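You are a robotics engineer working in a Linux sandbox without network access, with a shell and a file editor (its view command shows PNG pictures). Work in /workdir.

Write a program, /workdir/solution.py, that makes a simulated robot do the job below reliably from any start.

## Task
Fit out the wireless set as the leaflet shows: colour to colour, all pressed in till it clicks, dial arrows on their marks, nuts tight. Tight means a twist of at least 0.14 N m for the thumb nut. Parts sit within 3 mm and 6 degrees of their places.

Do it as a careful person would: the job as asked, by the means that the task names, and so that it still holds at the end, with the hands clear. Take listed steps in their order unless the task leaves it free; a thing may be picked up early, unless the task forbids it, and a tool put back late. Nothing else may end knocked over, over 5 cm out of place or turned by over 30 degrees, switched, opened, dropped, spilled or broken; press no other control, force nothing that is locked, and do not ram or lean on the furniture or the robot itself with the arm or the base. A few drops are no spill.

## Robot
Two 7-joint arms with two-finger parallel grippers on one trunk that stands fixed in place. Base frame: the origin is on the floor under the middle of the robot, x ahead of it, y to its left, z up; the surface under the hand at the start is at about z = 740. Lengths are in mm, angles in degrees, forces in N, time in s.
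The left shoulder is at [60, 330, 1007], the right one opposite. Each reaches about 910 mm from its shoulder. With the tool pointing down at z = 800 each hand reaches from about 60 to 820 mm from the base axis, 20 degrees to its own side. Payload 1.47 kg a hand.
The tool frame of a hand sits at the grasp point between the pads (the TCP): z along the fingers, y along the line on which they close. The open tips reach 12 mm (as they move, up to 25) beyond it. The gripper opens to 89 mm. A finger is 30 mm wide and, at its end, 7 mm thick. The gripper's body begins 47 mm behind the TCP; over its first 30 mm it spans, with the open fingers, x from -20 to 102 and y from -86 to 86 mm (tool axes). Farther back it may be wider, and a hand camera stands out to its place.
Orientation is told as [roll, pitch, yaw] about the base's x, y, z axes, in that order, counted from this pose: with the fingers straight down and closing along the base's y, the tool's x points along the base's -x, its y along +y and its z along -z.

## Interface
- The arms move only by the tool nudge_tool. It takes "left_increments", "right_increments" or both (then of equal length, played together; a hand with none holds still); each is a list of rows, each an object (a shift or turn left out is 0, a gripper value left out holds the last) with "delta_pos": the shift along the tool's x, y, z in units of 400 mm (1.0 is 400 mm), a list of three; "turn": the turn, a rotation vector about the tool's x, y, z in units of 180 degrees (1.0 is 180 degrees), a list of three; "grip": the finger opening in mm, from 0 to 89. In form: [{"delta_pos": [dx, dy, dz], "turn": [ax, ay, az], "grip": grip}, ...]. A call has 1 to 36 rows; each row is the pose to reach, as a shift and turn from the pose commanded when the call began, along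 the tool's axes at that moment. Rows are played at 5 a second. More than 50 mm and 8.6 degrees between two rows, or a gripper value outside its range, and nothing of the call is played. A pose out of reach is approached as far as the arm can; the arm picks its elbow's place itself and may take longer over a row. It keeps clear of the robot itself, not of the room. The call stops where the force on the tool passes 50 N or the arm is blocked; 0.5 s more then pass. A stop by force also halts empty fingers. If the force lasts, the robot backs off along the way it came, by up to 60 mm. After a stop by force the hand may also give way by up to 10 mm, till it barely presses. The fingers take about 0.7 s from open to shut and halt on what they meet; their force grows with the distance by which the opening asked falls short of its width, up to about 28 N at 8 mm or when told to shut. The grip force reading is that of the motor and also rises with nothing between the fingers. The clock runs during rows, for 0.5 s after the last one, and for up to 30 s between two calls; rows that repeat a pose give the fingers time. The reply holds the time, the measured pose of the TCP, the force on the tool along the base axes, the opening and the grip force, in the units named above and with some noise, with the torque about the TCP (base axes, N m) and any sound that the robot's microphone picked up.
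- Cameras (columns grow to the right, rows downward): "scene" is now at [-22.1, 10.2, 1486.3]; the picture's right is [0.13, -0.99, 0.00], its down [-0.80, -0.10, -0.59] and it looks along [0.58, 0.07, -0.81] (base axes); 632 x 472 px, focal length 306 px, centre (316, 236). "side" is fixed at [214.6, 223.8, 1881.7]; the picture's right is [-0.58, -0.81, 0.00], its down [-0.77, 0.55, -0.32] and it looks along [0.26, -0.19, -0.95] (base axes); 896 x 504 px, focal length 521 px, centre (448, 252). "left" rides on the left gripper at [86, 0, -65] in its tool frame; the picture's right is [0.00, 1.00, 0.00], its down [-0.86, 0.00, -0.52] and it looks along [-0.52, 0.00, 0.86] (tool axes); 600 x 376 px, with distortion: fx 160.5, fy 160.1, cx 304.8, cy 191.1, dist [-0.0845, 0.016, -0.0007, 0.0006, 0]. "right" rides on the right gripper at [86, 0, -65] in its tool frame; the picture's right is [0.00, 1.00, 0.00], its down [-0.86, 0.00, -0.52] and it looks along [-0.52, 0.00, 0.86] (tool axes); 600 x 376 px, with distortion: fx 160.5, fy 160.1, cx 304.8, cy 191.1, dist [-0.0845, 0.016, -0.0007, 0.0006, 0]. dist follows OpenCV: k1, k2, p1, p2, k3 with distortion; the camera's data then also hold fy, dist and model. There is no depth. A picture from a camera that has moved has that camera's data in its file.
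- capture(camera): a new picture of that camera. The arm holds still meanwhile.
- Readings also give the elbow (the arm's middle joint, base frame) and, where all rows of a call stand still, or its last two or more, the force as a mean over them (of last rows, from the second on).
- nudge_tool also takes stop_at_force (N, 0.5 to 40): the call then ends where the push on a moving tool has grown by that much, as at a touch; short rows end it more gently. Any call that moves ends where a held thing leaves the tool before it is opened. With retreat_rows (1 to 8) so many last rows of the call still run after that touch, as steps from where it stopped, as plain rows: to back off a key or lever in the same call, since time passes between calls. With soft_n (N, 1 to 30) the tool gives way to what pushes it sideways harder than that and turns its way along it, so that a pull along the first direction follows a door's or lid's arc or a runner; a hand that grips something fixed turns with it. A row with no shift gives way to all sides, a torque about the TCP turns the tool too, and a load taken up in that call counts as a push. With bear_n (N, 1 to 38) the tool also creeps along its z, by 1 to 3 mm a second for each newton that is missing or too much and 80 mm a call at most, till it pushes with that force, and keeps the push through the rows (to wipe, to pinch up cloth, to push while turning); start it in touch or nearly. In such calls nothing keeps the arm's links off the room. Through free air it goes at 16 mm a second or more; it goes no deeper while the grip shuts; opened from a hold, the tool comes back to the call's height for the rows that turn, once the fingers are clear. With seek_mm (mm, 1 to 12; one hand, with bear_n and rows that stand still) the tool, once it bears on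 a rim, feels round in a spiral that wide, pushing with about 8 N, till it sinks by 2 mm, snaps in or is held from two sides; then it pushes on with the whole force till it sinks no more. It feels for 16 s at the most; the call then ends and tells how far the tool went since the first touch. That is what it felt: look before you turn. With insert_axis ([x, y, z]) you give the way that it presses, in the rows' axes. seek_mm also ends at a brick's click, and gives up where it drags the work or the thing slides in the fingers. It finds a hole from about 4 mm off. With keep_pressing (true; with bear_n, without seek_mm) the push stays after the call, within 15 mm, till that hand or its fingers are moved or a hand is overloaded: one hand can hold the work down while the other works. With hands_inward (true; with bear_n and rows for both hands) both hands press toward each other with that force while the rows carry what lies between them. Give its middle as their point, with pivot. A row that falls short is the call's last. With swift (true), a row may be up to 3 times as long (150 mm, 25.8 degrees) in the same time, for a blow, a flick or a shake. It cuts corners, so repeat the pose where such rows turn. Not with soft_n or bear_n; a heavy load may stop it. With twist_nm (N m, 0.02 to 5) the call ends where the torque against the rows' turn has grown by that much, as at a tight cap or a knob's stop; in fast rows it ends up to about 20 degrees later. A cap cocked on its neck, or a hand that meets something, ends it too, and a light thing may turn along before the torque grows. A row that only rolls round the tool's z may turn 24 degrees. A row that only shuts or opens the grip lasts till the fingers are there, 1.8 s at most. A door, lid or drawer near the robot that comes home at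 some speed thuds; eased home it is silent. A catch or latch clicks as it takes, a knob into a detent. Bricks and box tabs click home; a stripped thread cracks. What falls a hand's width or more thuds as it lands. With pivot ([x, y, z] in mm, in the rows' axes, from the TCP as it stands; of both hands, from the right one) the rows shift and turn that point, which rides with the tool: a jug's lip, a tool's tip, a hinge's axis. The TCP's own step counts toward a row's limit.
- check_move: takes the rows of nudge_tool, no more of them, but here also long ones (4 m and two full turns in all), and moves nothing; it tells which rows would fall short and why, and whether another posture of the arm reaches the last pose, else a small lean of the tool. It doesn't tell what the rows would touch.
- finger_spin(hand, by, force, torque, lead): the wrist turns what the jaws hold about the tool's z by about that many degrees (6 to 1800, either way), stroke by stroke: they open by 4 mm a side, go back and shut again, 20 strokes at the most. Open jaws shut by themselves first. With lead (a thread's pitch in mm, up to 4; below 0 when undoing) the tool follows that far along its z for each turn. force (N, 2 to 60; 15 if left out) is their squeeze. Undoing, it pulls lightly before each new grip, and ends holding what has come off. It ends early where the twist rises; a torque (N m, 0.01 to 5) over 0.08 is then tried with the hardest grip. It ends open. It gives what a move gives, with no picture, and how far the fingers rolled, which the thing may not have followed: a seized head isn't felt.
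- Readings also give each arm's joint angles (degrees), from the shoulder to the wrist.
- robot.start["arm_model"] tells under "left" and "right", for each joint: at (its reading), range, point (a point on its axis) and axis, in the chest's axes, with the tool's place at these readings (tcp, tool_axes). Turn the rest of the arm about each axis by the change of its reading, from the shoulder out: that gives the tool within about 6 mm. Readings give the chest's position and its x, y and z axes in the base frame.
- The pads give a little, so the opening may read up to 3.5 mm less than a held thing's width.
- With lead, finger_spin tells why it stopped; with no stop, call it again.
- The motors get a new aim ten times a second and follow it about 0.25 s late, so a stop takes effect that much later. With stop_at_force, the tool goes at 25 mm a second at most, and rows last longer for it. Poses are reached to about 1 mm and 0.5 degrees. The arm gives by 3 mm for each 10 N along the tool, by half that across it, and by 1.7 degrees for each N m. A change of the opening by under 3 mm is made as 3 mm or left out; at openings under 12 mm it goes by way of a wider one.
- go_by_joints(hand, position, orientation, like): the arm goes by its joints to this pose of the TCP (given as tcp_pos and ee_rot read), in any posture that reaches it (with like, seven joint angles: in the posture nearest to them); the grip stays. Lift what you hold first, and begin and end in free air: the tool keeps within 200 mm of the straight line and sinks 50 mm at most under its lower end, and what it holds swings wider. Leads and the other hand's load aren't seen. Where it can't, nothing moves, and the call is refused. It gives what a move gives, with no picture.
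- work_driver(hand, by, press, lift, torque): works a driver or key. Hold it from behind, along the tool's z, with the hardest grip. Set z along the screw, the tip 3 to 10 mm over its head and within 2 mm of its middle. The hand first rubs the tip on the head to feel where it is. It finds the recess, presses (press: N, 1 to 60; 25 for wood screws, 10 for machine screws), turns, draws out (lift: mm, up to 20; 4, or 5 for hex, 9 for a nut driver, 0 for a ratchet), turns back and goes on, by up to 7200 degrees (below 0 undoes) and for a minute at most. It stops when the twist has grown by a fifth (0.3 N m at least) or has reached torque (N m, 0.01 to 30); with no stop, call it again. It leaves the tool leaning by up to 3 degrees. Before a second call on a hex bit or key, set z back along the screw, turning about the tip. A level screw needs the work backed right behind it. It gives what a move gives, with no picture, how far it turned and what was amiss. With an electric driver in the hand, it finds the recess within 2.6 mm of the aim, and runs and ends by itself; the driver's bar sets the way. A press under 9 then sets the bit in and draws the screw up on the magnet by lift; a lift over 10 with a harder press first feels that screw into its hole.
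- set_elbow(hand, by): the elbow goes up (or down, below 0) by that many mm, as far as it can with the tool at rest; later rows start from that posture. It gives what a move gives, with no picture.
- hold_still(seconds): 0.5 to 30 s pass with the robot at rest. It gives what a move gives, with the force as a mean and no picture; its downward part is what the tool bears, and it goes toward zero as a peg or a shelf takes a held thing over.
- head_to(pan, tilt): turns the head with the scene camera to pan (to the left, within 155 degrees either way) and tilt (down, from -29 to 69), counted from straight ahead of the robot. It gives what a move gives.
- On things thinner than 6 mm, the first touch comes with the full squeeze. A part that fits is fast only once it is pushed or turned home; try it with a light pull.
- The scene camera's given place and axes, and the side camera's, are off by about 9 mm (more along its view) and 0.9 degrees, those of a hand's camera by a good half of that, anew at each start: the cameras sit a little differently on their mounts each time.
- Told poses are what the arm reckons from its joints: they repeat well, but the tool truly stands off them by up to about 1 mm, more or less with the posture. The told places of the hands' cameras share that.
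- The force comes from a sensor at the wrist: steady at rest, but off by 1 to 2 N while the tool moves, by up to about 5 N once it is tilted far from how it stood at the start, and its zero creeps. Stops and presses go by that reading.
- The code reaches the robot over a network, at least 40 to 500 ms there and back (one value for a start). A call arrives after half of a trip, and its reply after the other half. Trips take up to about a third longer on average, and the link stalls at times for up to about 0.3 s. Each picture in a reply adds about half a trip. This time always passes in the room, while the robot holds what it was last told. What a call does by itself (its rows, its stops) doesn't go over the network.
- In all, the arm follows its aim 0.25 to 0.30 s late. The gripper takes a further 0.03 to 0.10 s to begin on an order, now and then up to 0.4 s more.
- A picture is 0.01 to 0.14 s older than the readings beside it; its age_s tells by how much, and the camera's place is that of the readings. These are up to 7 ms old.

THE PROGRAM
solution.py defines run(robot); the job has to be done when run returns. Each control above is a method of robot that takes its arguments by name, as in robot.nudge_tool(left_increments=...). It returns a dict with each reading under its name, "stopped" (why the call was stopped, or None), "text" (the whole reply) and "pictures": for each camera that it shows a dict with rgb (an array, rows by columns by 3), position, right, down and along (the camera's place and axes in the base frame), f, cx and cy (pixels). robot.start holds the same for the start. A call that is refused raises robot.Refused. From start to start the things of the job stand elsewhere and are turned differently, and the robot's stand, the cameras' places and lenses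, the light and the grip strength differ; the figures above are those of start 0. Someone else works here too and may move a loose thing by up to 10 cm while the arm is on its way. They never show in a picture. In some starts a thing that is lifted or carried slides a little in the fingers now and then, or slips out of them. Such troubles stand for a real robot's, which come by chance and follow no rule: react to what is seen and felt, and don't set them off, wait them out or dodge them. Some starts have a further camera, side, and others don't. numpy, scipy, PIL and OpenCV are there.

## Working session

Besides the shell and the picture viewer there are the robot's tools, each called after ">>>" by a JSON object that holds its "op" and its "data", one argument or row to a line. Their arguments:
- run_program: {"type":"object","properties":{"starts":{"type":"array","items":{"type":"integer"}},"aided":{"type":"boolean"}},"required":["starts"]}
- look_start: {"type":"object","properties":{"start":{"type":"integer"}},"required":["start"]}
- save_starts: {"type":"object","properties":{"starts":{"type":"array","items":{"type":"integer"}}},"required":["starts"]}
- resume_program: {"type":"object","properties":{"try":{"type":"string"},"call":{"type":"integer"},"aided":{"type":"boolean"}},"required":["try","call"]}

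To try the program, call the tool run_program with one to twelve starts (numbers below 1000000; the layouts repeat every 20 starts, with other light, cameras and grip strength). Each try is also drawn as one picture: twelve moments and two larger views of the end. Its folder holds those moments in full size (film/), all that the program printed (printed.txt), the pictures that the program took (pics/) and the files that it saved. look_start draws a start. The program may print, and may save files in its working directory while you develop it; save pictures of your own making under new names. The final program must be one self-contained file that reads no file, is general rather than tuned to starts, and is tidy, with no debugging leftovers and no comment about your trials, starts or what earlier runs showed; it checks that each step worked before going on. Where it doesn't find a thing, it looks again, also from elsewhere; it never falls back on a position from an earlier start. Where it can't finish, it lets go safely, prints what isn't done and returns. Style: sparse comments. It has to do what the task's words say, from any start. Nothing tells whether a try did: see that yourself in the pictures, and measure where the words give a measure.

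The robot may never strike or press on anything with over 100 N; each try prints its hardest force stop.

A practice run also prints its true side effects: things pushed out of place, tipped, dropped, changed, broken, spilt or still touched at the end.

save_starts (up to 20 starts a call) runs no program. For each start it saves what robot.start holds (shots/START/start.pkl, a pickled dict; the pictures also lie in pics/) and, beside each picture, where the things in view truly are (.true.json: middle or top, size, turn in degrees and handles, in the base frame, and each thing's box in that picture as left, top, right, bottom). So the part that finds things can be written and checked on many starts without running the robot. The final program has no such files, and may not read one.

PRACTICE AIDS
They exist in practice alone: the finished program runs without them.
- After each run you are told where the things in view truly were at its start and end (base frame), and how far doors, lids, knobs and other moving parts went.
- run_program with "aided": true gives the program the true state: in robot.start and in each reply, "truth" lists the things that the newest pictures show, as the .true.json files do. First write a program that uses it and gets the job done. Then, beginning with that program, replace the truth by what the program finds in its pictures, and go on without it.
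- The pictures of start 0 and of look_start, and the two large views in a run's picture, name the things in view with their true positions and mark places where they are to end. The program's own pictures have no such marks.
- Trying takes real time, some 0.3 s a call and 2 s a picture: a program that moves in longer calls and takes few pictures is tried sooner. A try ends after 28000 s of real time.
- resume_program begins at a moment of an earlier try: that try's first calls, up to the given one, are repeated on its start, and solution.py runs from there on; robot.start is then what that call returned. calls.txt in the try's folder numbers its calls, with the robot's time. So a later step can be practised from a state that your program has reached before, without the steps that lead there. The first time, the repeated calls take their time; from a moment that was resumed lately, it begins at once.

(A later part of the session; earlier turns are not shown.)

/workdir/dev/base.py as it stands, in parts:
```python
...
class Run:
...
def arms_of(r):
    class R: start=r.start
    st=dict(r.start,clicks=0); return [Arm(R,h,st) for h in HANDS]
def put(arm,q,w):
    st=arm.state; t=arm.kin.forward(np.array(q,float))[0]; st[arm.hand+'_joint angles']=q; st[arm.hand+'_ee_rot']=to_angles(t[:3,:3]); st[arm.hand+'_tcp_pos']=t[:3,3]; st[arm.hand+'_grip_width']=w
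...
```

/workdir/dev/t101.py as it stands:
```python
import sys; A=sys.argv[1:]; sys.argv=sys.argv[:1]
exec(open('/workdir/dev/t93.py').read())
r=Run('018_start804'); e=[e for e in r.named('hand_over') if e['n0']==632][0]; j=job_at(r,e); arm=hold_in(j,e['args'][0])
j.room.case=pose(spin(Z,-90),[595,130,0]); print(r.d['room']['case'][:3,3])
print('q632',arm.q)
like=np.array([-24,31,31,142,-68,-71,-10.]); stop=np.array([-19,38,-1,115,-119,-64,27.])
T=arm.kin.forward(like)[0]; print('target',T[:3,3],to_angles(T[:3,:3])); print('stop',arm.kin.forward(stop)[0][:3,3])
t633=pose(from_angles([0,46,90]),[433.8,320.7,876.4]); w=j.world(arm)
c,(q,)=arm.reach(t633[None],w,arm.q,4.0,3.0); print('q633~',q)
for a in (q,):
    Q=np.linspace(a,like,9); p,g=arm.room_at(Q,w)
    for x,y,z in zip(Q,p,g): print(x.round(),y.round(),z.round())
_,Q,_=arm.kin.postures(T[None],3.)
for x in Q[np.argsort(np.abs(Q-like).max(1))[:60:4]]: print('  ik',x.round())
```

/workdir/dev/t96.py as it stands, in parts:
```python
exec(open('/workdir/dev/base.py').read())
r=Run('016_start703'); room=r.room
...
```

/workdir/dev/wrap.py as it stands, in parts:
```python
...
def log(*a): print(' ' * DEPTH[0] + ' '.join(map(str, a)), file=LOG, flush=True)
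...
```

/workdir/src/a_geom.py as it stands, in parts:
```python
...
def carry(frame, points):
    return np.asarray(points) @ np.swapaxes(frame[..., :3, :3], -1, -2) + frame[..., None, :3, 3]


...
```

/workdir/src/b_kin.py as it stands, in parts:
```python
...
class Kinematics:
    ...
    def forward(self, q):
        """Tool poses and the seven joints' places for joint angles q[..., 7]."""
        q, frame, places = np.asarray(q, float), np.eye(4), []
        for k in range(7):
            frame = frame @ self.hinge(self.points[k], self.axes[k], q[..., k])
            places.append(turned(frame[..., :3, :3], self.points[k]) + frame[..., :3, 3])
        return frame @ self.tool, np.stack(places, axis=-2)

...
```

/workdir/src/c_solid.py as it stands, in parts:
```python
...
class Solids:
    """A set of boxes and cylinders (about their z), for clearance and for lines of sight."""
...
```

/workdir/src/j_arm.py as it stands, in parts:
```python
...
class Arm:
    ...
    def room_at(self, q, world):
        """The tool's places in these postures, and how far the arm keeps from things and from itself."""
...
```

```bash
cd /workdir && cat src/m_look.py
```

```text
# ---------------------------------------------------------------- looking

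PARKED, MOST_SWEEPS = (330, 440, 1130), 20


def eye_pose(eye, yaw, down):
    """The tool pose that brings its camera to this place, looking along the yaw and so many degrees down."""
    rot = spin(Z, yaw) @ spin(Y, np.subtract(down, 58.8)) @ TOOL_DOWN
    return pose(rot, eye - turned(rot, CAMERA[:3, 3]))


def way_out(arm, tool, width, world, length=45.0):
    """The freest straight way out of this pose for the fingers, as a shift."""
    angles = np.arange(-90, 91, 10)
    ways = spin(Y, angles) @ -Z @ tool[:3, :3].T
    frames = shifted(tool, ways[:, None] * (length * np.linspace(0.15, 1, 9) ** 2)[:, None])
    gaps = np.minimum(clearance(frames, finger_spheres(width), world), clearance(frames, BODY, world))
    merit = np.minimum(gaps, 4).min(axis=1) + np.minimum(gaps, 20).mean(axis=1) / 5 + ways[:, 2] - np.abs(angles) / 150
    return length * ways[np.argmax(merit - np.minimum(arm.reach(frames[:, -1], Solids())[0], 50) / 10)]


def stiff(shift, turn, rot=np.eye(3)):
    """A stiffness for refine, from how far a pose may be off along and about the axes of rot."""
    axes = np.kron(np.eye(2), rot)
    return axes @ np.diag(4 / np.square(np.r_[np.broadcast_to(shift, 3), np.broadcast_to(turn, 3)])) @ axes.T


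def corrected(view, seen, true):
    """The view, moved so that what it showed at one frame lies at the other."""
    view = copy(view)
    view.told = true @ inverse(seen) @ view.told
    return view


def unseen_side(views, place):
    """The slanting direction from the place that lies farthest from all the views."""
    ways = unit(circle(24) + 0.7 * Z)
    return ways[np.max([ways @ unit(view.eye - place) for view in views] or [ways[:, 0]], axis=0).argmin()]


def key_spin(kind, frame, views, cover, turns):
    """For each turn, how plainly the views show the pale stripe of a valve's key there."""
    stripe = (spin(Z, np.add.outer(turns, (-22, -3, 3, 22))) @ (13 * X))[:, :, None] + np.outer(np.arange(-33, -22, 2.0), Z)
    total, weight = np.zeros(len(turns)), 0.3
    for view in views:
        seen = shifted(frame, refine(kind.shape, frame[None], [view], (2, 1.5, 1), cover, stiff(1.0, 0.2))[0, :3, 3] - frame[:3, 3])
        points, eye = carry(seen, stripe.reshape(-1, 3)).reshape(stripe.shape), carry(inverse(seen), [view.eye])[0]
        light = view.tones(view.project(points))[0]
        ridge = light[:, 1:3].mean(axis=1) - light[:, ::3].max(axis=1)
        shown = view.shows(points, cover + kind.shape.solids.grown(-1).moved(seen)).all(axis=1)
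        trust = shown * np.clip(3 * spin(Z, turns) @ X @ unit(eye * (1, 1, 0)) - 1.7, 0, 1)[:, None] * (130 / np.linalg.norm(eye)) ** 2
        total, weight = total + (trust * np.clip(ridge, 0, 2)).mean(axis=1), weight + trust.mean(axis=1)
    return total / weight


def arrow_spin(kind, frame, views, cover, turns):
    """For each turn, how well the views' pictures of a dial's top match its arrow."""
    arrow = cv2.fillPoly(np.zeros((233, 233), np.uint8), [np.int32(np.multiply(ARROW, 8) + 116)], 1)
    arrow = cv2.GaussianBlur(arrow.astype(np.float32), (0, 0), 6)[::4, ::4]
    face, total, weight = level_grid(pose(), 14.5, 14.5, 11, 0.5), np.zeros(len(turns)), 0.05
    within = (np.linalg.norm(face[..., :2], axis=-1) < 14.5).astype(np.float32)
    for view in views:
        facing = dot(unit(view.eye - frame[:3, 3]), frame[:3, 2])
        if facing > 0.35 and view.shows(carry(frame, face[within > 0][::20]), cover).mean() > 0.85:
            plans = (view.sample(view.project(level_grid(frame @ pose(spin(Z, turn)), 17.5, 17.5, 11, 0.5))).mean(axis=-1) for turn in turns)
            trust = (facing * 150 / np.linalg.norm(view.eye - frame[:3, 3])) ** 2
            total += trust * np.nan_to_num([cv2.matchTemplate(plan, arrow, cv2.TM_CCOEFF_NORMED, mask=within).max() for plan in plans], posinf=0)
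            weight += trust
    return np.maximum(total / weight, 0) ** 2 * 0.6


def best_spin(kind, frame, views, cover, span=180):
    """The frame spun about its axis to where the arrow or key shows, and how plainly it shows."""
    turns = np.arange(-span, span, 1.0)
    scores = (key_spin if kind.sort == "valve" else arrow_spin)(kind, frame, views, cover, turns)
    return frame @ pose(spin(Z, turns[ndimage.gaussian_filter1d(scores, 2, mode="wrap").argmax()])), scores.max()


class Lookout:
    """Keeps track of where things are, and moves the arms among them."""

    def __init__(self, robot):
        state = dict(robot.start, clicks=0)
        self.arms = [Arm(robot, hand, state) for hand in HANDS]
        self.arms[0].other, self.arms[1].other = self.arms[::-1]
        self.parts = [Part(seat.kind) for seat in leaflet()]
        self.room, self.planner, self.ghosts, self.sweeps = None, None, [], 0

    def loose(self):
        return [part for part in self.parts if not part.seat]

    def world(self, arm):
        things = self.planner.world() if self.planner else box((200, 1500), (-1500, 1500), (0, 1010))
        return things + arm.other.solids()

    def cover(self, part):
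        """What may hide the part from a camera."""
        return self.planner.world(part).grown(-0.7).near(part.frame[:3, 3], 200)

    def go(self, arm, tool, then=None, stages=9):
        """Travel to the tool pose, in a posture that also suits the pose that is to follow."""
        world = self.world(arm)
        first, (q,) = arm.reach((tool if then is None else then)[None], world, arm.q, 2.5)
        second, (q,) = arm.reach(tool[None], world, q, 1.25, 6.0)
        if np.isinf(first + second):
            raise Trouble("out of reach")
        arm.travel(q, tool, world, self.room.inside if arm.load else None, stages)

    def park(self, arm):
        tools = pose(spin(Z, np.arange(0, 360, 30)) @ TOOL_DOWN, np.multiply(PARKED, (1, arm.side, 1)))
        for _ in range(3):
            with suppress(Trouble):
                if np.linalg.norm((arm.tool - tools[0])[:3, 3]) > 20:
                    self.go(arm, tools[arm.reach(tools, Solids(), arm.q, cling=3.0)[0].argmin()])
                return
            arm.nudge(shifted(arm.aim, way_out(arm, arm.tool, arm.width, self.world(arm), 60)), stop_at_force=6, step=5)
        raise Trouble(f"the {arm.hand} arm is hemmed in")

    def use(self, arm):
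        """Have the other arm keep out of this one's way."""
        if not arm.other.load:
            self.park(arm.other)

    def peek(self, arm, tool, room=0.0):
        """A picture from this pose, raised till the hand has so much room; none if the arm can't get there."""
        with suppress(Trouble):
            if arm.load:
                return []
            self.use(arm)
            if arm.width < 85:
                arm.grip(89)
            tools = shifted(tool, np.outer(np.arange(0, 150, 5), Z))
            self.go(arm, tools[np.argmax(clearance(tools, arm.spheres(), self.planner.world()) > room)], stages=3)
            return [arm.capture()]
        return []

    def overview(self):
        """Views from high above, and the case's frame as they show it."""
        views = []
        for x, apart, yaw, down in ((314, 330, 0, 59), (560, 340, 180, 79), (480, 250, 180, 85), (640, 420, 180, 70)):
            for arm in self.arms:
                with suppress(Trouble):
                    self.go(arm, eye_pose([x, 70 + arm.side * apart, 1160], yaw, down))
                    views.append(arm.capture())
            if len(views) >= 4:
                cases, likeness = spot_case(views)
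                if likeness > 0.24 - 0.01 * len(views):
                    return views, cases[0]
        raise Trouble("the set was not found")

    def view_panel(self, case):
        views = []
        for arm in self.arms:
            for yaw, down in ((-100, 60), (-140, 85), (180, 50), (130, 85), (90, 75)):
                eye = case[:3, 3] + (-20, 80 * arm.side, PANEL) - 195 * spin(Z, arm.side * yaw) @ spin(Y, down) @ X
                views += self.peek(arm, eye_pose(np.minimum(eye, (self.room.far - 45, 1e4, 1e4)), arm.side * yaw, down), 38)
        return views

    def tune_cameras(self, case):
        """Calibrate the hands' cameras on the panel; gives the case's frame."""
        views, guesses, cameras = [], [case], [arm.camera for arm in self.arms]
        for _ in range(2):
            views += self.view_panel(guesses[0])
            with suppress(Trouble):
                guesses = [spot_case(views)[0][0], case]
                case = tune(views, guesses, cameras)
                for camera in cameras:
                    balance(views, case, camera)
                return case
        raise Trouble("the panel was not recognised")

    def survey(self):
        """Find the set and the parts; look closer at what is doubtful, and again for what is missing."""
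        views, case = self.overview()
        room = self.room = Room(case)
        room.extras = box((0, 1500), (-1500, 1500), (0, 865))
        self.planner = Planner(room, self.arms, self.parts)
        room.case = self.tune_cameras(case)
        room.trays = np.array([find_tray(views, room.case, end) for end in (-1, 1)])
        low = self.sweep()
        room.measure(views + low)
        room.measure_back(views + low, Solids())
        self.find(self.parts, low)
        room.measure_back(views + low, union(part.solids for part in self.parts))
        for tries in range(3):
            for part in self.parts:
                if part.frame is not None and part.score < part.kind.sure * (1.15 if tries == 0 and "cream" in part.kind.name else 0.95):
                    with suppress(Trouble):
                        self.inspect(part)
            if tries == 2 or all(part.frame is not None for part in self.parts):
                break
            self.review()
        found = [part for part in self.parts if part.frame is not None]
        room.measure_back(views + low, union(part.solids for part in found))
        room.holders = union(HOLDERS[part.kind.name].moved(levelled(part.kind, part.frame)) for part in found
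                             if part.kind.name in HOLDERS and room.level(part.frame[:3, 3]) == TRAY)

    def sweep(self):
        """Low views all over the table, from other places each time."""
        (_, right, _), (far, left, _) = self.room.spread()
        ahead, aside, down = ((0, 0, 74), (-40, 70, 88), (20, -60, 58))[self.sweeps % 3]
        self.sweeps += 1
        xs, ys = far + ahead - np.array([50, 150, 250, 350]), np.linspace(left + 30, right - 30, 6) + aside
        lanes = [(self.arms[0], ys[2::-1]), (self.arms[1], ys[3:])]
        return [view for arm, own in lanes for lane, y in enumerate(own) for x in xs[::(-1) ** lane]
                for view in self.peek(arm, eye_pose([x, y, 898 + down], 180, down), 10)]

    def find(self, parts, views, near=None, ghosts=()):
        """Look for these parts in the views, all over the table or about a place, but not where the ghosts are."""
        room = self.room
        low, high = np.array([room.near, room.right, 0]), np.array([room.far + 70, room.left, PANEL + 1 if self.sweeps > 1 else TRAY + 1])
        if near is not None:
            low, high = np.maximum(low, near - 170), np.r_[np.minimum(high, near + 170)[:2], PANEL + 1]
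        for part in parts:
            part.frame = None
        if parts and views and np.all(high - low > 40):
            find_parts(parts, [part for part in self.parts if part not in parts] + list(ghosts), views, room, low, high)

    def look(self, place, size, count, without=(), wanted=(), downs=(35, 52, 70), distances=(90, 125, 170)):
        """Pictures of a place from several sides, the first ones from about the wanted directions."""
        yaw, down, distance, aside, lower = np.array(list(itertools.product(range(0, 360, 30), downs, distances, (-35, 0, 35), (0, 15, 30)))).T
        rays, arms = spin(Z, yaw) @ spin(Y, down) @ X, [arm for arm in self.arms if not arm.load]
        eyes = place - rays * (distance + size)[:, None]
        tools, spheres = eye_pose(eyes, yaw + aside, down + lower), np.r_[finger_spheres(89)[np.r_[0:8, 34:46]], BODY, BETWEEN_FINGERS]
        points, holder = place + np.r_[circle(5) * 0.6, [0.4 * Z]] * size, union(arm.solids() for arm in self.arms if arm.load)
        cover = self.planner.world(*without).grown(-0.7) + union(gripper_solids(arm.width).moved(arm.tool) for arm in self.arms if arm.load)
        cost = distance / 40 + np.abs(aside) / 50 + (lower > 15) / 3 + 8 * cover.near(place, 200).hide(*np.broadcast_arrays(points, eyes[:, None])).mean(axis=1)
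        tips = carry(tools, spheres[:8, :3])
        cost[(clearance(tools, spheres, self.planner.world() + holder.grown(25) + TRUNK) < 15) | np.any(tips[..., 2] < self.room.level(tips) + 40, axis=1)] = np.inf
        views, wanted = [], list(wanted)
        for _ in range(count + 4):
            total = cost + (angle_between(-rays, wanted[len(views)]) / 12 if len(views) < len(wanted) else 0)
            best = np.argsort(total)[:200]
            costs = np.array([arm.reach(tools[best], self.room.walls() + holder.grown(30), arm.q)[0] + total[best]
                              + 2 * (bool(views) and arm.camera is not views[-1].camera) for arm in arms])
            if np.isinf(costs.min()):
                break
            pick = best[costs.min(axis=0).argmin()]
            new = self.peek(arms[costs.min(axis=1).argmin()], tools[pick])
            cost += (9 if new else 2) * np.maximum(1 - angle_between(rays, rays[pick]) / 100, 0) ** 2
            cost[pick], views = np.inf, views + new
            if len(views) == count:
                break
        return views

    def size_up(self, part, views):
        """Fit the part afresh near where it was taken to be; gives whether it is there."""
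        kind, place = part.kind, part.frame[:3, 3]
        cover, ground = self.cover(part), self.planner.ground(part).near(place, 90)
        if part.socketed or not views:
            return part.socketed
        fits = [polish(kind, part.frame[None], views, cover, ground)]
        if kind.sort == "coil":
            fits.append(polish(kind, fits[0][0] @ pose(spin(X, np.arange(20, 360, 20))), views, cover, ground))
        if fits[0][1] < kind.sure or kind.sort in ("nut", "knob", "dial", "plug"):
            patch = kind.patches[0]
            fits.append(fit_at(kind, patch, carry(fits[0][0], patch.anchors).mean(axis=0), views, cover, ground))
        frame, part.score = max(fits, key=lambda fit: fit[1])
        part.score *= belief(kind, frame, self.room)
        there = part.score > kind.sure * max(0.6, 0.8 - 0.05 * part.troubles)
        if there:
            part.frame = frame
        return there

    def inspect(self, part):
        """Make sure of the poses of the part and its neighbours from close by; gives the views."""
        kind, place, axis = part.kind, part.frame[:3, 3], part.frame[:3, 2]
        ends = [axis + 0.6 * Z, 0.6 * Z - axis] if kind.name == "knob" and abs(axis[2]) < 0.6 else []
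        views = self.look(place, kind.size, 3, without=[part], wanted=ends)
        there = self.size_up(part, views)
        if 0.5 * kind.sure < part.score < 0.9 * kind.sure:
            views += self.look(place, kind.size, 2, without=[part], wanted=[unseen_side(views, place)])
            there = self.size_up(part, views)
        if not there:
            ghost = Part(kind, part.frame)
            self.seek_near(part, place)
            if part.frame is None or part.score < 0.8 * kind.sure or np.linalg.norm(part.frame[:3, 3] - place) > 4:
                self.ghosts.append(ghost)
                raise Trouble(f"the {kind.name} was not where it had been seen")
        for other in self.loose():
            if other is not part and other.solids.distance(place) < kind.size + 35 and not self.size_up(other, views):
                frame = other.frame
                self.find([other], views, place)
                other.frame = other.frame if other.frame is not None and other.score > other.kind.sure else frame
        return views

    def find_key(self, part, views):
        """Spin the part's frame to its arrow or key; gives whether that was seen."""
        valve, hinted = part.kind.sort == "valve", False
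        if part.frame[2, 2] < (0.97 if valve else 0.3):
            return False
        place, enough = part.frame[:3, 3] - 25 * valve * Z, 0.7 if valve else 0.3
        for _ in range(5):
            frame, plainness = best_spin(part.kind, part.frame, views, self.cover(part))
            if plainness > enough:
                part.frame = frame
                return True
            hinted = valve and plainness > 0.08 and not hinted
            enough = 0.3 if hinted else enough
            side = frame[:3, 0] + 0.7 * Z if hinted else unseen_side(views, place)
            views += self.look(place, 15 if valve else part.kind.size, 1, without=[part], wanted=[side])
        return False

    def seek_near(self, part, place):
        place = place * (1, 1, 0) + (self.room.level(place) + 15) * Z
        self.find([part], self.look(place, 70, 4, downs=(55, 75), distances=(130, 160)), place)

    def follow_case(self, views):
        """The case's frame as these views show it; as it was, if they don't."""
        case, plain = self.room.case, 40 + 30 * len(views)
        cover = union(part.solids for part in self.parts).grown(1).moved(inverse(case))
        seen, agreeing = calibrate(views, case, (), (5, 3, 2), cover)
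        if agreeing.sum() < 1.5 * plain:
            fits = [calibrate(views, guess, (), (14, 10, 7, 5, 3, 2), cover) for guess in [case] + spot_case(views, case)[0]]
            elsewhere, more = max(fits, key=lambda fit: fit[1].sum())
            if more.sum() > max(plain, 1.5 * agreeing.sum()):
                return elsewhere
        return seen if agreeing.sum() > max(plain - 35, len(agreeing) / 2) else case

    def move_case(self, case):
        for part in self.parts:
            if part.seat or part.socketed:
                part.frame = case @ inverse(self.room.case) @ part.frame
        self.room.case = case

    def track_case(self):
        views = self.look(self.room.case[:3, 3] + PANEL * Z, 0, 3, downs=(55, 75), distances=(230, 260))
        self.move_case(self.follow_case(views))

    def review(self):
        """Sweep the table again: follow the case, check the loose parts and look for the missing ones."""
        views = self.sweep()
        self.move_case(self.follow_case(best_views(views, self.room.case[:3, 3] + PANEL * Z, Solids(), 6)))
        lost = [part for part in self.loose() if part.frame is None or not self.size_up(part, best_views(views, part.frame[:3, 3], self.cover(part), 6))]
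        self.find(lost, views, ghosts=self.ghosts)
        self.ghosts = []

    def locate(self, kind):
        """The loose part of this kind that was seen best; sweeps the table for it if need be."""
        for tries in range(4):
            seen = [part for part in self.loose() if part.kind is kind and part.frame is not None]
            if seen:
                return max(seen, key=lambda part: part.score - part.troubles / 10)
            if tries < 3 and self.sweeps < MOST_SWEEPS:
                self.review()
        return None
```

```bash
cd /workdir && sed -n 818,836p runs/018_start804/log.txt | cut -c1-260; grep -n "" runs/018_start804/calls.txt | sed -n 620,640p | cut -c1-330
```

```text
  #625 go_by l t=1419 [422.7 313.9 915.6] [  0. -24. -30.] F [-0.1  0.7 -0.9] g 88.4    1s
  #626 go_by l t=1422 [434.2 333.9 814.2] [ 0. 46. 90.] F [-0.8  1.1  1.5] g 88.8    2s
  #628 nudge l t=1424 [433.3 327.2 791.8] [-0. 46. 90.] F [ 0.1  0.7 -0.5] g 28.8    2s
  #629 nudge l t=1426 [433.2 321.3 769.9] [-0. 46. 90.] F [ 0.2  0.8 -0.7] g 28.8 {'stop_at_force': 7}   1s
  #630 nudge l t=1427 [433.2 321.3 770. ] [-0. 46. 90.] F [-0.1  0.7 -0.1] g 12.8    1s
 < close_on  <red plug [433.9 307.9 746.9] z[  -1 -100    2] x-54 s=0.63 | T-off [-0.9  0.1  0.1] yaw=175.0 tilt=89> cpu 0.2
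 #631 nudge l t=1429 [432.9 320.9 782.2] [-0. 46. 90.] F [-0.1  0.5 -0.9] g 12.8    1s
 #632 nudge l t=1430 [433.8 320.8 825.3] [-0. 46. 90.] F [-0.1  0.6 -0.8] g 12.8    1s
 > hand_over left <red plug [433.8 307.5 802. ] z[  -1 -100    2] x-55 s=0.63 | T-off [ 0.2  0.5 -0. ] yaw=175.0 tilt=89> grip right w14 [11.3 -0.1 32.5] z[-50   1 -87] x179
  #633 go_by l t=1432 [433.8 320.7 876.4] [-0. 46. 90.] F [-0.1  0.6 -0.6] g 12.8    2s
  STRAYED [-24.  31.  31. 142. -68. -71. -10.] [ -19.   38.   -1.  115. -119.  -64.   27.]
  #634 go_by l t=1433 [468.2 242.3 838. ] [-3. 53. 92.] F [ 0.1  0.3 -0.5] g 12.8  stopped (left): the force on the tool passed its limit at 103 N (the r ['stops so far: 1, the hardest at 103 N'] 2s
  ~ the left arm was stopped: stopped (left hand): the force on the tool passed its limit at 103 N (the 
 ! hand_over TROUBLE the left arm was stopped: stopped (left hand): the force on the tool passed its limit at 103 N (the readings are from after the stop); the commanded pose is now the measured one
! advance TROUBLE the left arm was stopped: stopped (left hand): the force on the tool passed its limit at 103 N (the readings are from after the stop); the commanded pose is now the measured one
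> recover seat red plug
 #635 nudge l t=1435 [467.6 242.6 863.4] [-3. 53. 92.] F [-0.1  0.5 -0.8] g 12.8   ['stops so far: 1, the hardest at 103 N'] 2s
 > show_hold left <red plug [469.5 226.8 841.8] z[  7 -99  13] x-67 s=0.63 | T-off [0.5 0.2 0.2] yaw=156.0 tilt=82>
  #636 go_by l t=1437 [482.1  61.2 989.6] [-3. 52. 92.] F [ 0.   0.6 -0.6] g 12.8   ['stops so far: 1, the hardest at 103 N'] 3s
620:620 1409.0 s go_by_joints
621:621 1411.3 s go_by_joints
622:622 1412.9 s go_by_joints
623:623 1413.1 s capture
624:624 1417.4 s go_by_joints
625:625 1418.8 s go_by_joints
626:626 1421.5 s go_by_joints
627:627 1421.7 s capture
628:628 1423.9 s nudge_tool
629:629 1425.9 s nudge_tool
630:630 1427.3 s nudge_tool
631:631 1428.7 s nudge_tool
632:632 1430.1 s nudge_tool
633:633 1431.6 s go_by_joints
634:634 1433.2 s go_by_joints
635:635 1435.0 s nudge_tool
636:636 1437.4 s go_by_joints
637:637 1441.4 s go_by_joints
638:638 1441.6 s capture
639:639 1443.5 s go_by_joints
640:640 1443.7 s capture
```

```bash
cd /workdir && ls runs/018_start804 | head -20; grep -c "go_by" runs/018_start8*/log.txt; grep -h "STRAYED" runs/018_start8*/log.txt | wc -l; grep -h -A1 "STRAYED" runs/018_start8*/log.txt | grep -v "^--" | paste - - | sed 's/  */ /g' | cut -c1-190 | head -50; grep -h "REFUSED" runs/018_start8*/log.txt | sed 's/  */ /g' | cut -c1-90 | sort | uniq -c | sort -rn | head
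```

```text
calls.txt
events.pkl
film
film.png
log.txt
pics
printed.txt
solution.py
runs/018_start801/log.txt:412
runs/018_start803/log.txt:539
runs/018_start804/log.txt:803
runs/018_start805/log.txt:1273
runs/018_start807/log.txt:496
runs/018_start808/log.txt:341
runs/018_start812/log.txt:483
runs/018_start813/log.txt:468
runs/018_start814/log.txt:428
runs/018_start815/log.txt:503
runs/018_start817/log.txt:349
runs/018_start819/log.txt:671
97
 STRAYED [-19. 4. -4. 121. 10. 41. -30.] [ -9. 4. -15. 121. 11. 42. -31.]	 #57 go_by l t=95 [552.4 527.3 941.9] [ 0. 15. -180.] F [ 0.7 -0.1 0.4] g 88.8 1s
 STRAYED [ 20. 3. -23. 141. 44. 48. -126.] [ 10. 2. -13. 141. 43. 48. -126.]	 #268 go_by r t=706 [ 453.9 -265.2 835. ] [ 0. 30. -90.] F [ 0.4 0.1 -0.8] g 88.8 1s
 STRAYED [ 23. -5. 18. 142. -8. 43. -74.] [ 31. -4. 10. 142. -9. 44. -73.]	 #374 go_by r t=878 [367.7 -93.6 853.3] [ 0. -7. -60.] F [ 0.2 0.7 -0.6] g 88.8 1s
 STRAYED [ 79. -1. -74. 107. -7. 66. -138.] [ 56. -1. -52. 107. -6. 66. -139.]	 #725 go_by r t=1468 [ 566. -313.9 1039.9] [ 0. -9. -35.] F [ 0.2 -0.7 -0.7] g 88.8 5s
 STRAYED [ -35. -4. 10. 151. -141. -41. -122.] [ -24. -4. -1. 150. -142. -40. -120.]	 #753 go_by r t=1523 [ 317.7 -300.2 852. ] [ 0. -24. 65.] F [ 0.6 -0.7 -0.7] g 88.8 2s
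 STRAYED [-13. -4. 25. 130. 7. 59. 38.] [ -5. -4. 18. 130. 7. 59. 38.]	 #199 go_by l t=546 [455.1 224.1 911.9] [ 0. -7. -150.] F [ 0.3 0.3 -0.4] g 88.7 2s
 STRAYED [ 5. -4. 22. 115. -10. 89. -26.] [ 16. -4. 12. 116. -10. 89. -26.]	 #205 go_by l t=555 [402.5 200.9 992.2] [ 0. -24. 125.] F [ 0.2 0.4 -0.6] g 88.7 2s
 STRAYED [ -6. 0. -7. 134. -44. -9. -118.] [ -23. -0. 13. 136. -32. -9. -128.]	 #547 go_by l t=1375 [ 639.2 374. 1012.8] [-28. -47. 40.] F [ 0.3 -0.1 -1.3] g 13.1 ['stops so far: 3, the hard
 STRAYED [ -1. -1. -3. 132. -59. -32. -113.] [ -19. -1. 14. 131. -60. -32. -112.]	 #549 go_by l t=1377 [ 624.5 211.2 1104. ] [-47. -60. 27.] F [ 0.1 0. -0.4] g 13.1 ['stops so far: 3, the ha
 STRAYED [ 11. 3. 11. 138. 140. -31. 86.] [ 3. 3. 20. 138. 140. -31. 86.]	 #630 go_by l t=1541 [422.4 309.2 854.8] [ 0. -24. 30.] F [-0.2 -0.3 -0.1] g 88.7 ['stops so far: 3, the hardest at 
 STRAYED [ 27. -1. -17. 110. 36. 68. 88.] [ 19. -1. -9. 110. 36. 69. 88.]	 #856 go_by l t=2021 [ 525. 126.8 1055.5] [ -0. -34. -90.] F [ 0.1 0.2 -0.2] g 88.7 ['stops so far: 4, the hardest a
 STRAYED [ 38. -2. -27. 110. -9. 79. 134.] [ 24. -2. -12. 110. -9. 80. 134.]	 #1074 go_by l t=2485 [ 496.1 278.3 1016.5] [ 0. 11. -60.] F [-0.4 0.1 -0.9] g 88.7 ['stops so far: 4, the hardes
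 STRAYED [ 14. 3. -24. 144. -44. 25. -90.] [ 4. 3. -13. 144. -45. 25. -90.]	 #1081 go_by l t=2498 [491.6 429.9 830.4] [ 0. -24. 60.] F [ 0.4 0.1 -0.3] g 88.7 ['stops so far: 4, the hardest a
 STRAYED [-24. 5. 14. 106. -27. 67. -90.] [-16. 5. 6. 106. -26. 67. -91.]	 #1236 go_by l t=2777 [ 555. 506.8 1020.8] [ -0. -24. 90.] F [-0.1 0.1 -0.8] g 88.7 ['stops so far: 4, the hardest a
 STRAYED [ 6. -3. 9. 138. -7. 30. 20.] [ 18. -3. -4. 138. -8. 30. 20.]	 #40 go_by l t=85 [515.3 220.4 891.3] [ 0. 15. 180.] F [0.1 0.2 0.2] g 88.8 1s
 STRAYED [ 70. -3. -10. 136. -21. 41. 75.] [ 62. -3. -2. 136. -21. 41. 75.]	 #79 go_by r t=135 [315.8 36.6 891.9] [ 0. 15. -180.] F [-0.4 0.2 -0.3] g 88.8 1s
 STRAYED [-24. 31. 31. 142. -68. -71. -10.] [ -19. 38. -1. 115. -119. -64. 27.]	 #634 go_by l t=1433 [468.2 242.3 838. ] [-3. 53. 92.] F [ 0.1 0.3 -0.5] g 12.8 stopped (left): the force on t
 STRAYED [ 37. 4. -6. 107. 4. 66. 120.] [ 28. 4. 4. 107. 3. 67. 121.]	 #637 go_by r t=1441 [484.6 -54. 997.5] [ 0. -4. 90.] F [-0.3 -0.6 0.1] g 88.8 ['stops so far: 1, the hardest at 103 N']
 STRAYED [ 81. 0. -45. 148. -21. -30. 36.] [ 70. 0. -33. 148. -20. -30. 35.]	 #683 go_by r t=1517 [454.1 52.3 999.3] [ -36. 54. -173.] F [ 0. 0.1 -1.6] g 88.8 ['stops so far: 1, the hardest 
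 STRAYED [ 35. 2. -11. 133. -11. 31. 32.] [ 44. 3. -21. 133. -10. 31. 32.]	 #1263 go_by r t=2531 [ 517. -143.2 886.9] [ 0. 15. 180.] F [-0.4 0.1 0.3] g 88.8 ['stops so far: 1, the hardest at
 STRAYED [ 14. -5. -13. 142. -3. 28. 2.] [ 22. -5. -22. 142. -4. 28. 3.]	 #1269 go_by r t=2538 [ 517. -325.7 886.6] [ -0. 15. -180.] F [-0.1 0.2 0.1] g 88.8 ['stops so far: 1, the hardest at
 STRAYED [ 13. 7. -16. 99. 5. 80. 26.] [ 5. 7. -7. 99. 4. 80. 27.]	 #1489 go_by l t=2918 [ 547.4 332. 1020.6] [ 0. -7. -150.] F [ 0.1 1. -0.8] g 88.8 ['stops so far: 1, the hardest at 103 N'
 STRAYED [-41. 11. 19. 131. 4. -11. -19.] [-40. 11. 15. 131. -9. -11. -7.]	 #1648 go_by l t=3193 [625.9 574.7 967. ] [ -12. 49. -176.] F [-0.5 0.8 -1.2] g 43.6 ['stops so far: 1, the hardest
 STRAYED [-12. 2. -23. 132. 17. 35. -48.] [-31. 2. -4. 132. 15. 35. -47.]	 #59 go_by l t=101 [472. 591.5 891.8] [ 0. 15. 180.] F [-0.3 -0.3 0.1] g 88.9 2s
 STRAYED [ 2. -2. -28. 145. -140. -31. -94.] [ -10. -2. -17. 145. -139. -31. -96.]	 #164 go_by l t=303 [383.5 344.4 852.5] [ 0. -24. -35.] F [-0.3 -0.4 0.2] g 88.9 2s
 STRAYED [-18. -1. -21. 124. 25. 77. 46.] [-31. -1. -8. 124. 25. 77. 46.]	 #240 go_by l t=583 [413.1 496. 943.7] [ 0. -30. -85.] F [-0.3 -0.3 -0.1] g 13.3 ['stops so far: 1, the hardest at 5
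 STRAYED [ -5. 1. 4. 146. 1. 32. 51.] [ 6. 1. -7. 146. 2. 32. 51.]	 #541 go_by l t=1300 [447.5 332.3 808.2] [ 1. -0. -128.] F [0. 0.1 0. ] g 88.9 ['stops so far: 1, the hardest at 50 N'] 3s
 STRAYED [ 25. 4. -23. 116. 60. 72. 65.] [ 16. 4. -14. 116. 59. 72. 66.]	 #567 go_by l t=1341 [ 534.7 135.6 1018.6] [ -0. -54. -90.] F [0. 0.3 0.2] g 88.9 ['stops so far: 1, the hardest at 5
 STRAYED [ 19. 4. -18. 117. 59. 72. 65.] [ 11. 4. -10. 117. 59. 72. 65.]	 #592 go_by l t=1383 [ 535. 137.4 1017.9] [ 0. -54. -90.] F [-0.1 0.2 0.4] g 88.9 ['stops so far: 1, the hardest at 5
 STRAYED [ 76. -1. -67. 124. -11. 28. 18.] [ 64. -1. -55. 124. -11. 28. 18.]	 #781 go_by l t=1746 [617.9 246.6 996.7] [ 0. 29. -180.] F [0.3 0.2 0.5] g 88.9 ['stops so far: 3, the hardest at
 STRAYED [ 6. -3. -14. 133. -1. 51. -8.] [ -3. -3. -5. 134. -1. 50. -8.]	 #880 go_by r t=1869 [ 475.7 -391.3 892.7] [ 0. -1. -180.] F [ 0.7 -0.8 -1.4] g 88.9 ['stops so far: 3, the hardest a
 STRAYED [ -4. 2. 27. 126. 149. -41. 74.] [ 15. 2. 8. 126. 150. -41. 74.]	 #930 go_by l t=1962 [445.6 288.5 914.6] [ 0. -24. 30.] F [0. 0.3 0.3] g 88.9 ['stops so far: 3, the hardest at 50 N
 STRAYED [ -6. 2. 27. 133. 112. -7. 29.] [ 6. 2. 14. 133. 116. -6. 24.]	 #945 go_by l t=1986 [558.1 245.5 912.7] [ 33. -29. -66.] F [0.2 0.3 0.4] g 13.3 ['stops so far: 3, the hardest at 50 
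 STRAYED [-26. 1. 39. 139. 106. 12. 61.] [ 0. 1. 13. 139. 107. 12. 61.]	 #946 go_by l t=1987 [550.4 237.2 888.6] [ 0. -45. -30.] F [0.2 0.4 0.7] g 13.3 ['stops so far: 3, the hardest at 50 N
 STRAYED [ 30. 7. -19. 118. 65. 64. 65.] [ 21. 6. -10. 118. 64. 63. 65.]	 #1074 go_by r t=2264 [531.9 -69.4 990.9] [ -0. -54. 90.] F [ 0.2 -1. -1. ] g 88.9 ['stops so far: 3, the hardest at 
 STRAYED [ 6. -3. -14. 133. -1. 51. -8.] [ -4. -3. -4. 134. -1. 50. -8.]	 #1414 go_by r t=2827 [ 475.9 -391.8 892.1] [ 0. -1. -180.] F [ 0.9 -0.8 -1. ] g 88.9 ['stops so far: 3, the hardest 
 STRAYED [-70. -2. 79. 124. -6. 28. 14.] [-53. -1. 62. 124. -8. 28. 16.]	 #1504 go_by l t=2967 [617.6 247.7 997.3] [ 0. 29. -180.] F [0.3 0.3 0.6] g 88.9 ['stops so far: 3, the hardest at 50
 STRAYED [-53. -1. 62. 124. -8. 28. 16.] [-40. -1. 49. 124. -9. 28. 16.]	 #1520 go_by l t=2989 [617.1 248. 997. ] [ 0. 29. -180.] F [0.2 0.3 0.6] g 88.9 ['stops so far: 3, the hardest at 50 
 STRAYED [-68. -2. 77. 124. -6. 28. 14.] [-55. -1. 64. 124. -7. 28. 15.]	 #1729 go_by l t=3302 [617.7 247.6 997.3] [ 0. 29. -180.] F [0.5 0. 0.7] g 88.9 ['stops so far: 3, the hardest at 50 
 STRAYED [-55. -1. 64. 124. -7. 28. 15.] [-43. -1. 52. 124. -8. 28. 15.]	 #1745 go_by l t=3324 [617.8 247.9 997.3] [ 0. 29. 180.] F [0.5 0.1 0.7] g 88.9 ['stops so far: 3, the hardest at 50 
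 STRAYED [ 33. 5. 17. 121. -29. 43. -110.] [ 24. 5. 27. 120. -31. 44. -109.]	 #1888 go_by r t=3581 [439.8 47.8 946. ] [ -0. -24. -0.] F [ 0. 1.1 -1.2] g 88.4 ['stops so far: 3, the hardest a
 STRAYED [ 5. 13. 9. 106. -92. -10. 74.] [ 6. 13. 9. 104. -100. -10. 82.]	 #2035 go_by l t=3865 [ 664.9 60.5 1070.7] [-18. 60. 133.] F [ 0.1 -0.1 0.2] g 18.7 ['stops so far: 4, the hardest a
 STRAYED [-53. 0. 74. 127. -28. 49. 42.] [-40. -0. 61. 127. -27. 49. 42.]	 #2338 go_by l t=4316 [525.9 219.5 927.1] [ -16. 15. -179.] F [0.3 0.1 0.6] g 88.9 ['stops so far: 4, the hardest at
 STRAYED [-10. -20. -7. 153. -1. -14. -2.] [-13. -20. -7. 153. -12. -13. 8.]	 #2409 go_by l t=4424 [ 543. 474.4 1062.3] [ 0. 60. -165.] F [0.1 0. 0.1] g 43.2 ['stops so far: 4, the hardest a
 STRAYED [ 6. -3. -14. 133. -1. 51. -8.] [ -2. -3. -6. 134. -1. 50. -8.]	 #2521 go_by r t=4579 [ 475.5 -392.1 893. ] [ 0. -1. 180.] F [ 0.1 -0.4 -2.6] g 88.9 ['stops so far: 4, the hardest a
 STRAYED [ 44. 7. 2. 102. -5. 76. -42.] [ 36. 7. 11. 102. -6. 76. -41.]	 #417 go_by l t=984 [411.4 -13.1 999.7] [-0. -7. 90.] F [0.4 0.3 0. ] g 88.8 2s
 STRAYED [ 21. 3. -7. 98. -6. 73. -72.] [ 11. 4. 3. 98. -7. 74. -72.]	 #699 go_by l t=1473 [ 568.2 229. 1065.2] [-6. -5. 92.] F [ 0.2 -0.2 0.6] g 32.8 2s
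 STRAYED [ -99. -1. 25. 141. -134. -42. 70.] [ -77. -1. 3. 140. -135. -42. 71.]	 #779 go_by l t=1608 [290.7 574.3 887.5] [ 0. 29. 180.] F [ 0.3 -0.3 0.6] g 88.8 1s
 STRAYED [ 48. 2. 6. 135. -46. 34. 90.] [ 57. 2. -4. 135. -45. 34. 90.]	 #805 go_by r t=1636 [390.4 29.8 887. ] [ 0. 29. -180.] F [ 0.7 -1.4 -1.4] g 88.8 1s
 STRAYED [-15. -3. 21. 129. -1. 38. 6.] [ -5. -2. 10. 129. -2. 38. 7.]	 #91 go_by r t=162 [ 557.1 -286.5 942. ] [ 0. 15. -180.] F [0. 0.4 0.3] g 89.0 1s
      2  REFUSED go_by_joints it found no way there; nothing moved [43. 46. 5. 44. -4. 89. 46.] fr
      2  REFUSED go_by_joints it found no way there; nothing moved [-43. 18. 73. 127. 74. -2. -26.
      2  REFUSED go_by_joints it found no way there; nothing moved [-33. -2. 16. 155. -3. -34. 2.]
      2  REFUSED go_by_joints it found no way there; nothing moved [-26. 1. 39. 139. 106. 12. 61.]
      2  REFUSED go_by_joints it found no way there; nothing moved [ 7. 12. 11. 104. -61. 19. 58.]
      2  REFUSED go_by_joints it found no way there; nothing moved [ 42. 4. -27. 126. 89. 2. -10.]
      2  REFUSED go_by_joints it found no way there; nothing moved [ 42. 19. 26. 98. -52. 75. -46.
      2  REFUSED go_by_joints it found no way there; nothing moved [ 38. 19. -11. 113. -84. -16. -
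      2  REFUSED go_by_joints it found no way there; nothing moved [ 36. 7. 11. 159. 28. -53. 110.
      2  REFUSED go_by_joints it found no way there; nothing moved [ 35. 12. -35. 152. 62. -28. -1
```

```bash
cd /workdir && cat src/b_kin.py; python dev/t101.py 2>&1 | tail -32
```

```text
# ---------------------------------------------------------------- arm kinematics

class Kinematics:
    """Forward and closed-form inverse kinematics of a 7-joint arm with a ball shoulder."""

    def __init__(self, model, chest):
        points, axes, frame = [], [], chest
        for point, axis, at in zip(model["point"], unit(model["axis"]), model["at"]):
            points.append(carry(frame, [point])[0])
            axes.append(frame[:3, :3] @ axis)
            frame = frame @ self.hinge(np.array(point), axis, -at)
        self.points, self.axes = np.array(points), np.array(axes)
        self.tool = frame @ pose(Rotation.from_matrix(np.array(model["tool_axes"]).T).as_matrix(), model["tcp"])
        self.low, self.high = np.array(model["range"], float).T
        self.shoulder = self.points[0]

    @staticmethod
    def hinge(point, axis, degrees):
        rot = spin(axis, degrees)
        return pose(rot, point - rot @ point)

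    def forward(self, q):
        """Tool poses and the seven joints' places for joint angles q[..., 7]."""
        q, frame, places = np.asarray(q, float), np.eye(4), []
        for k in range(7):
            frame = frame @ self.hinge(self.points[k], self.axes[k], q[..., k])
            places.append(turned(frame[..., :3, :3], self.points[k]) + frame[..., :3, 3])
        return frame @ self.tool, np.stack(places, axis=-2)

    def postures(self, tools, step=10.0):
        """All postures for tool poses [n, 4, 4], the last joint sampled: pose index, angles, slack in reach."""
        w, p = self.axes, self.points
        rolls = np.arange(self.low[6] + 5, self.high[6] - 4, step)
        rest = (tools @ inverse(self.tool))[:, None] @ self.hinge(p[6], w[6], -rolls)
        reach = turned(rest[..., :3, :3], p[4]) + rest[..., :3, 3] - self.shoulder
        upper, fore = self.shoulder - p[3], p[4] - p[3]
        a, b, span = np.linalg.norm(upper), np.linalg.norm(fore), np.linalg.norm(reach, axis=-1)
        index, k = np.nonzero((span < a + b - 1) & (span > 150))
        rest, reach, span, q7 = rest[index, k, :3, :3], reach[index, k], span[index, k], rolls[k]
        middle, folded = (self.low + self.high) / 2, angle_about(w[3], fore, upper)
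        q4 = folded + np.sign(wrap(middle[3] - folded)) * np.degrees(np.arccos((a * a + b * b - span ** 2) / (2 * a * b)))
        bend, line, axis6 = spin(w[3], q4), unit(reach), rest @ w[5]
        base = align(bend @ fore - upper, line)
        axis5 = turned(base, bend @ w[4])
        along = dot(axis5, line) * dot(axis6, line)
        c, s = dot(axis5, axis6) - along, dot(np.cross(line, axis5), axis6)
        ratio = -along / np.maximum(np.hypot(c, s), 1e-9)
        found = []
        for side, lean in itertools.product((1, -1), (1, -1)):
            ball = spin(line, np.degrees(np.arctan2(s, c) + side * np.arccos(np.clip(ratio, -1, 1)))) @ base
            q2 = lean * angle_between(ball @ w[2], w[2])
            tip = spin(w[1], q2)
            q1 = angle_about(w[0], tip @ w[2], ball @ w[2])
            q3 = angle_about(w[2], w[1], turned(np.swapaxes(spin(w[0], q1) @ tip, 1, 2), ball @ w[1]))
            wrist = np.swapaxes(ball @ bend, 1, 2) @ rest
            q5 = angle_about(w[4], w[5], wrist @ w[5])
            q6 = angle_about(w[5], w[4], turned(spin(w[4], -q5), wrist @ w[4]))
            q = wrap(np.c_[q1, q2, q3, q4, q5, q6, q7] - middle) + middle
            good = (np.abs(ratio) <= 1) & (self.margin(q) > 0)
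            found.append((index[good], q[good], (a + b - span)[good]))
        return [np.concatenate(column) for column in zip(*found)]

    def margin(self, q):
        return np.min(np.minimum(q - self.low, self.high - q), axis=-1)

[566.52  93.82   0.  ]
q632 [ -16.1   39.1  -13.9  112.  -128.   -69.7   23.9]
target [462.46  55.86 997.62] [-87.12382615840532, 76.12181278911085, 23.69126217038481]
stop [468.09 241.57 841.82]
q633~ [ -14.91   32.41  -14.61  111.89 -130.64  -73.33   30.  ]
[ -15.   32.  -15.  112. -131.  -73.   30.] [434. 321. 876.] 41.0
[ -16.   32.   -9.  116. -123.  -73.   25.] [446. 272. 889.] 47.0
[ -17.   32.   -3.  119. -115.  -73.   20.] [455. 227. 905.] 61.0
[ -18.   32.    2.  123. -107.  -72.   15.] [461. 188. 922.] 66.0
[-19.  32.   8. 127. -99. -72.  10.] [466. 153. 941.] 82.0
[-21.  32.  14. 131. -91. -72.   5.] [468. 123. 959.] 62.0
[-22.  31.  20. 134. -84. -72.   0.] [468.  97. 974.] 55.0
[-23.  31.  25. 138. -76. -71.  -5.] [467.  75. 988.] 61.0
[-24.  31.  31. 142. -68. -71. -10.] [462.  56. 998.] 74.0
  ik [-28.  32.  35. 142. -69. -69. -11.]
  ik [ -3.  27.  10. 141. -65. -80.  -5.]
  ik [ 10.  27.  -3. 140. -63. -85.  -2.]
  ik [-65.  71.  71. 149. -69. -28. -38.]
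  ik [-68.  77.  74. 151. -62. -23. -47.]
  ik [-70.  81.  76. 153. -51. -19. -59.]
  ik [-71.  83.  79. 155. -42. -18. -68.]
  ik [-72.  85.  81. 156. -32. -17. -77.]
  ik [ -70.   96.   79.  138. -126.   -3.   10.]
  ik [ -69.   94.   80.  135. -138.   -5.   25.]
  ik [-72.  86.  82. 157. -25. -17. -83.]
  ik [-72.  87.  83. 157. -22. -16. -86.]
  ik [-72.  87.  84. 157. -19. -16. -89.]
  ik [ -69.   92.   82.  133. -151.   -6.   40.]
  ik [ -68.   92.   83.  132. -156.   -6.   46.]
```

```bash
cd /workdir && cat > dev/t102.py <<'E'
import sys,re; A=sys.argv[1:]; sys.argv=sys.argv[:1]
exec(open('/workdir/dev/base.py').read())
r=Run('018_start804'); arms=arms_of(r); arm=arms[0]; put(arm,[-15,32,-15,112,-131,-73,30.],13)
print(arm.kin.low,arm.kin.high)
def own(arm,Q):
    tools,places=arm.kin.forward(Q); cam=carry(tools,np.array([[92,0,-74.]]))[:,0]
    seg=np.linspace(places[:,4],places[:,3],30)
    return np.linalg.norm(seg-cam,axis=-1).min(0), np.linalg.norm(places[:,4]-cam,axis=-1)
Q=np.linspace([-15,32,-15,112,-131,-73,30.],[-24,31,31,142,-68,-71,-10.],9)
print(own(arm,Q)); print(arm.room_at(Q,Solids())[1]); print(arm.kin.forward(Q[4])[1])
seen=set()
for f in sorted(glob.glob('runs/01[4568]_*/log.txt')):
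    L=open(f).read().split('\n')
    for i,l in enumerate(L):
        if 'REFUSED' in l and 'from' in l:
            a,b=[np.array(x.split(),float) for x in re.findall(r'\[([^\]]*)\]',l)[-2:]]
            if np.abs(a-b).max()<30 and tuple(a) not in seen:
                seen.add(tuple(a)); print(f[5:17],a.astype(int),b.astype(int),l.split('go_by_joints')[1][:25])
E
python dev/t102.py | cut -c1-150 | awk 'NR<16 || NR%4==0' | head -70
```

```text
[-175. -116. -175.   -3. -175.  -95. -175.] [175. 118. 175. 181. 175. 178. 175.]
(array([205.15, 207.62, 210.23, 212.83, 215.51, 218.23, 220.74, 223.25, 225.39]), array([237.11, 238.3 , 239.28, 240.04, 240.59, 240.92, 241.03, 240.9
[ 96.36  96.88  97.47  98.12  98.82  99.57 100.35 101.14 101.93]
[[  59.97  329.82 1007.2 ]
 [  59.97  329.82 1007.2 ]
 [ 204.24  381.03 1256.99]
 [ 248.49  388.92 1229.86]
 [ 447.13  412.08  941.26]
 [ 447.13  412.08  941.26]
 [ 438.95  295.96  981.75]]
014_start500 [ 31  17 -28 103 -97  -5 -41] [  31   24  -32  100 -116  -23  -64]  it found no way there; n
014_start500 [ 32  10 -24 105 -79  12 -19] [  30   17  -26  102 -100   -4  -39]  it found no way there; n
014_start500 [-14  17  31 101  96  -8  22] [-19  23  36  98 115 -27  40]  it found no way there; n
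014_start500 [-98  43  52 167 139  75 151] [-86  34  45 161 123  77 143]  it found no way there; n
014_start500 [ -5   0  32 112  22  71  81] [ -5  -6  14 129  48  60  73]  it found no way there; n
014_start500 [ 27   7   3 108  23  63  62] [ 16  -4   2 127  48  55  80]  it found no way there; n
014_start502 [ 43  -1 -17 108  17  76  52] [ 18  -6  -7 121  33  69  63]  it found no way there; n
014_start504 [-38  25  45  78  96 -10 -13] [-46  25  50  83 116 -32  11]  it found no way there; n
014_start509 [ 36   7   7 109 -10  52  32] [  8  -8  10 114  -2  67  56]  it found no way there; n
014_start514 [-13  -6 -13 145 -61 -18 -55] [-31   4 -12 140 -88 -24 -83]  it found no way there; n
014_start517 [17 29  4 85  9 76  4] [10 29  7 84 15 80 21]  it found no way there; n
015_start606 [ -23  -66   34  170 -136  -47  158] [ -41  -41   44  158 -127  -34  142]  it found no way there; n
015_start612 [  72  -52   -4  171  159  -58 -100] [  58  -33  -21  158  150  -45 -121]  it found no way there; n
015_start612 [  69  -52   -4  171  159  -56 -102] [  58  -32  -22  158  149  -44 -121]  it found no way there; n
016_start706 [  27  -56   -3  172  156  -39 -140] [  32  -29  -15  158  143  -26 -132]  it found no way there; n
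016_start707 [ -47  -40   40  158 -152  -60  150] [ -41  -41   35  159 -132  -46  131]  it found no way there; n
018_start807 [  44  -52  -13  168  156  -52 -132] [  53  -30  -33  153  147  -43 -135]  it found no way there; n
```

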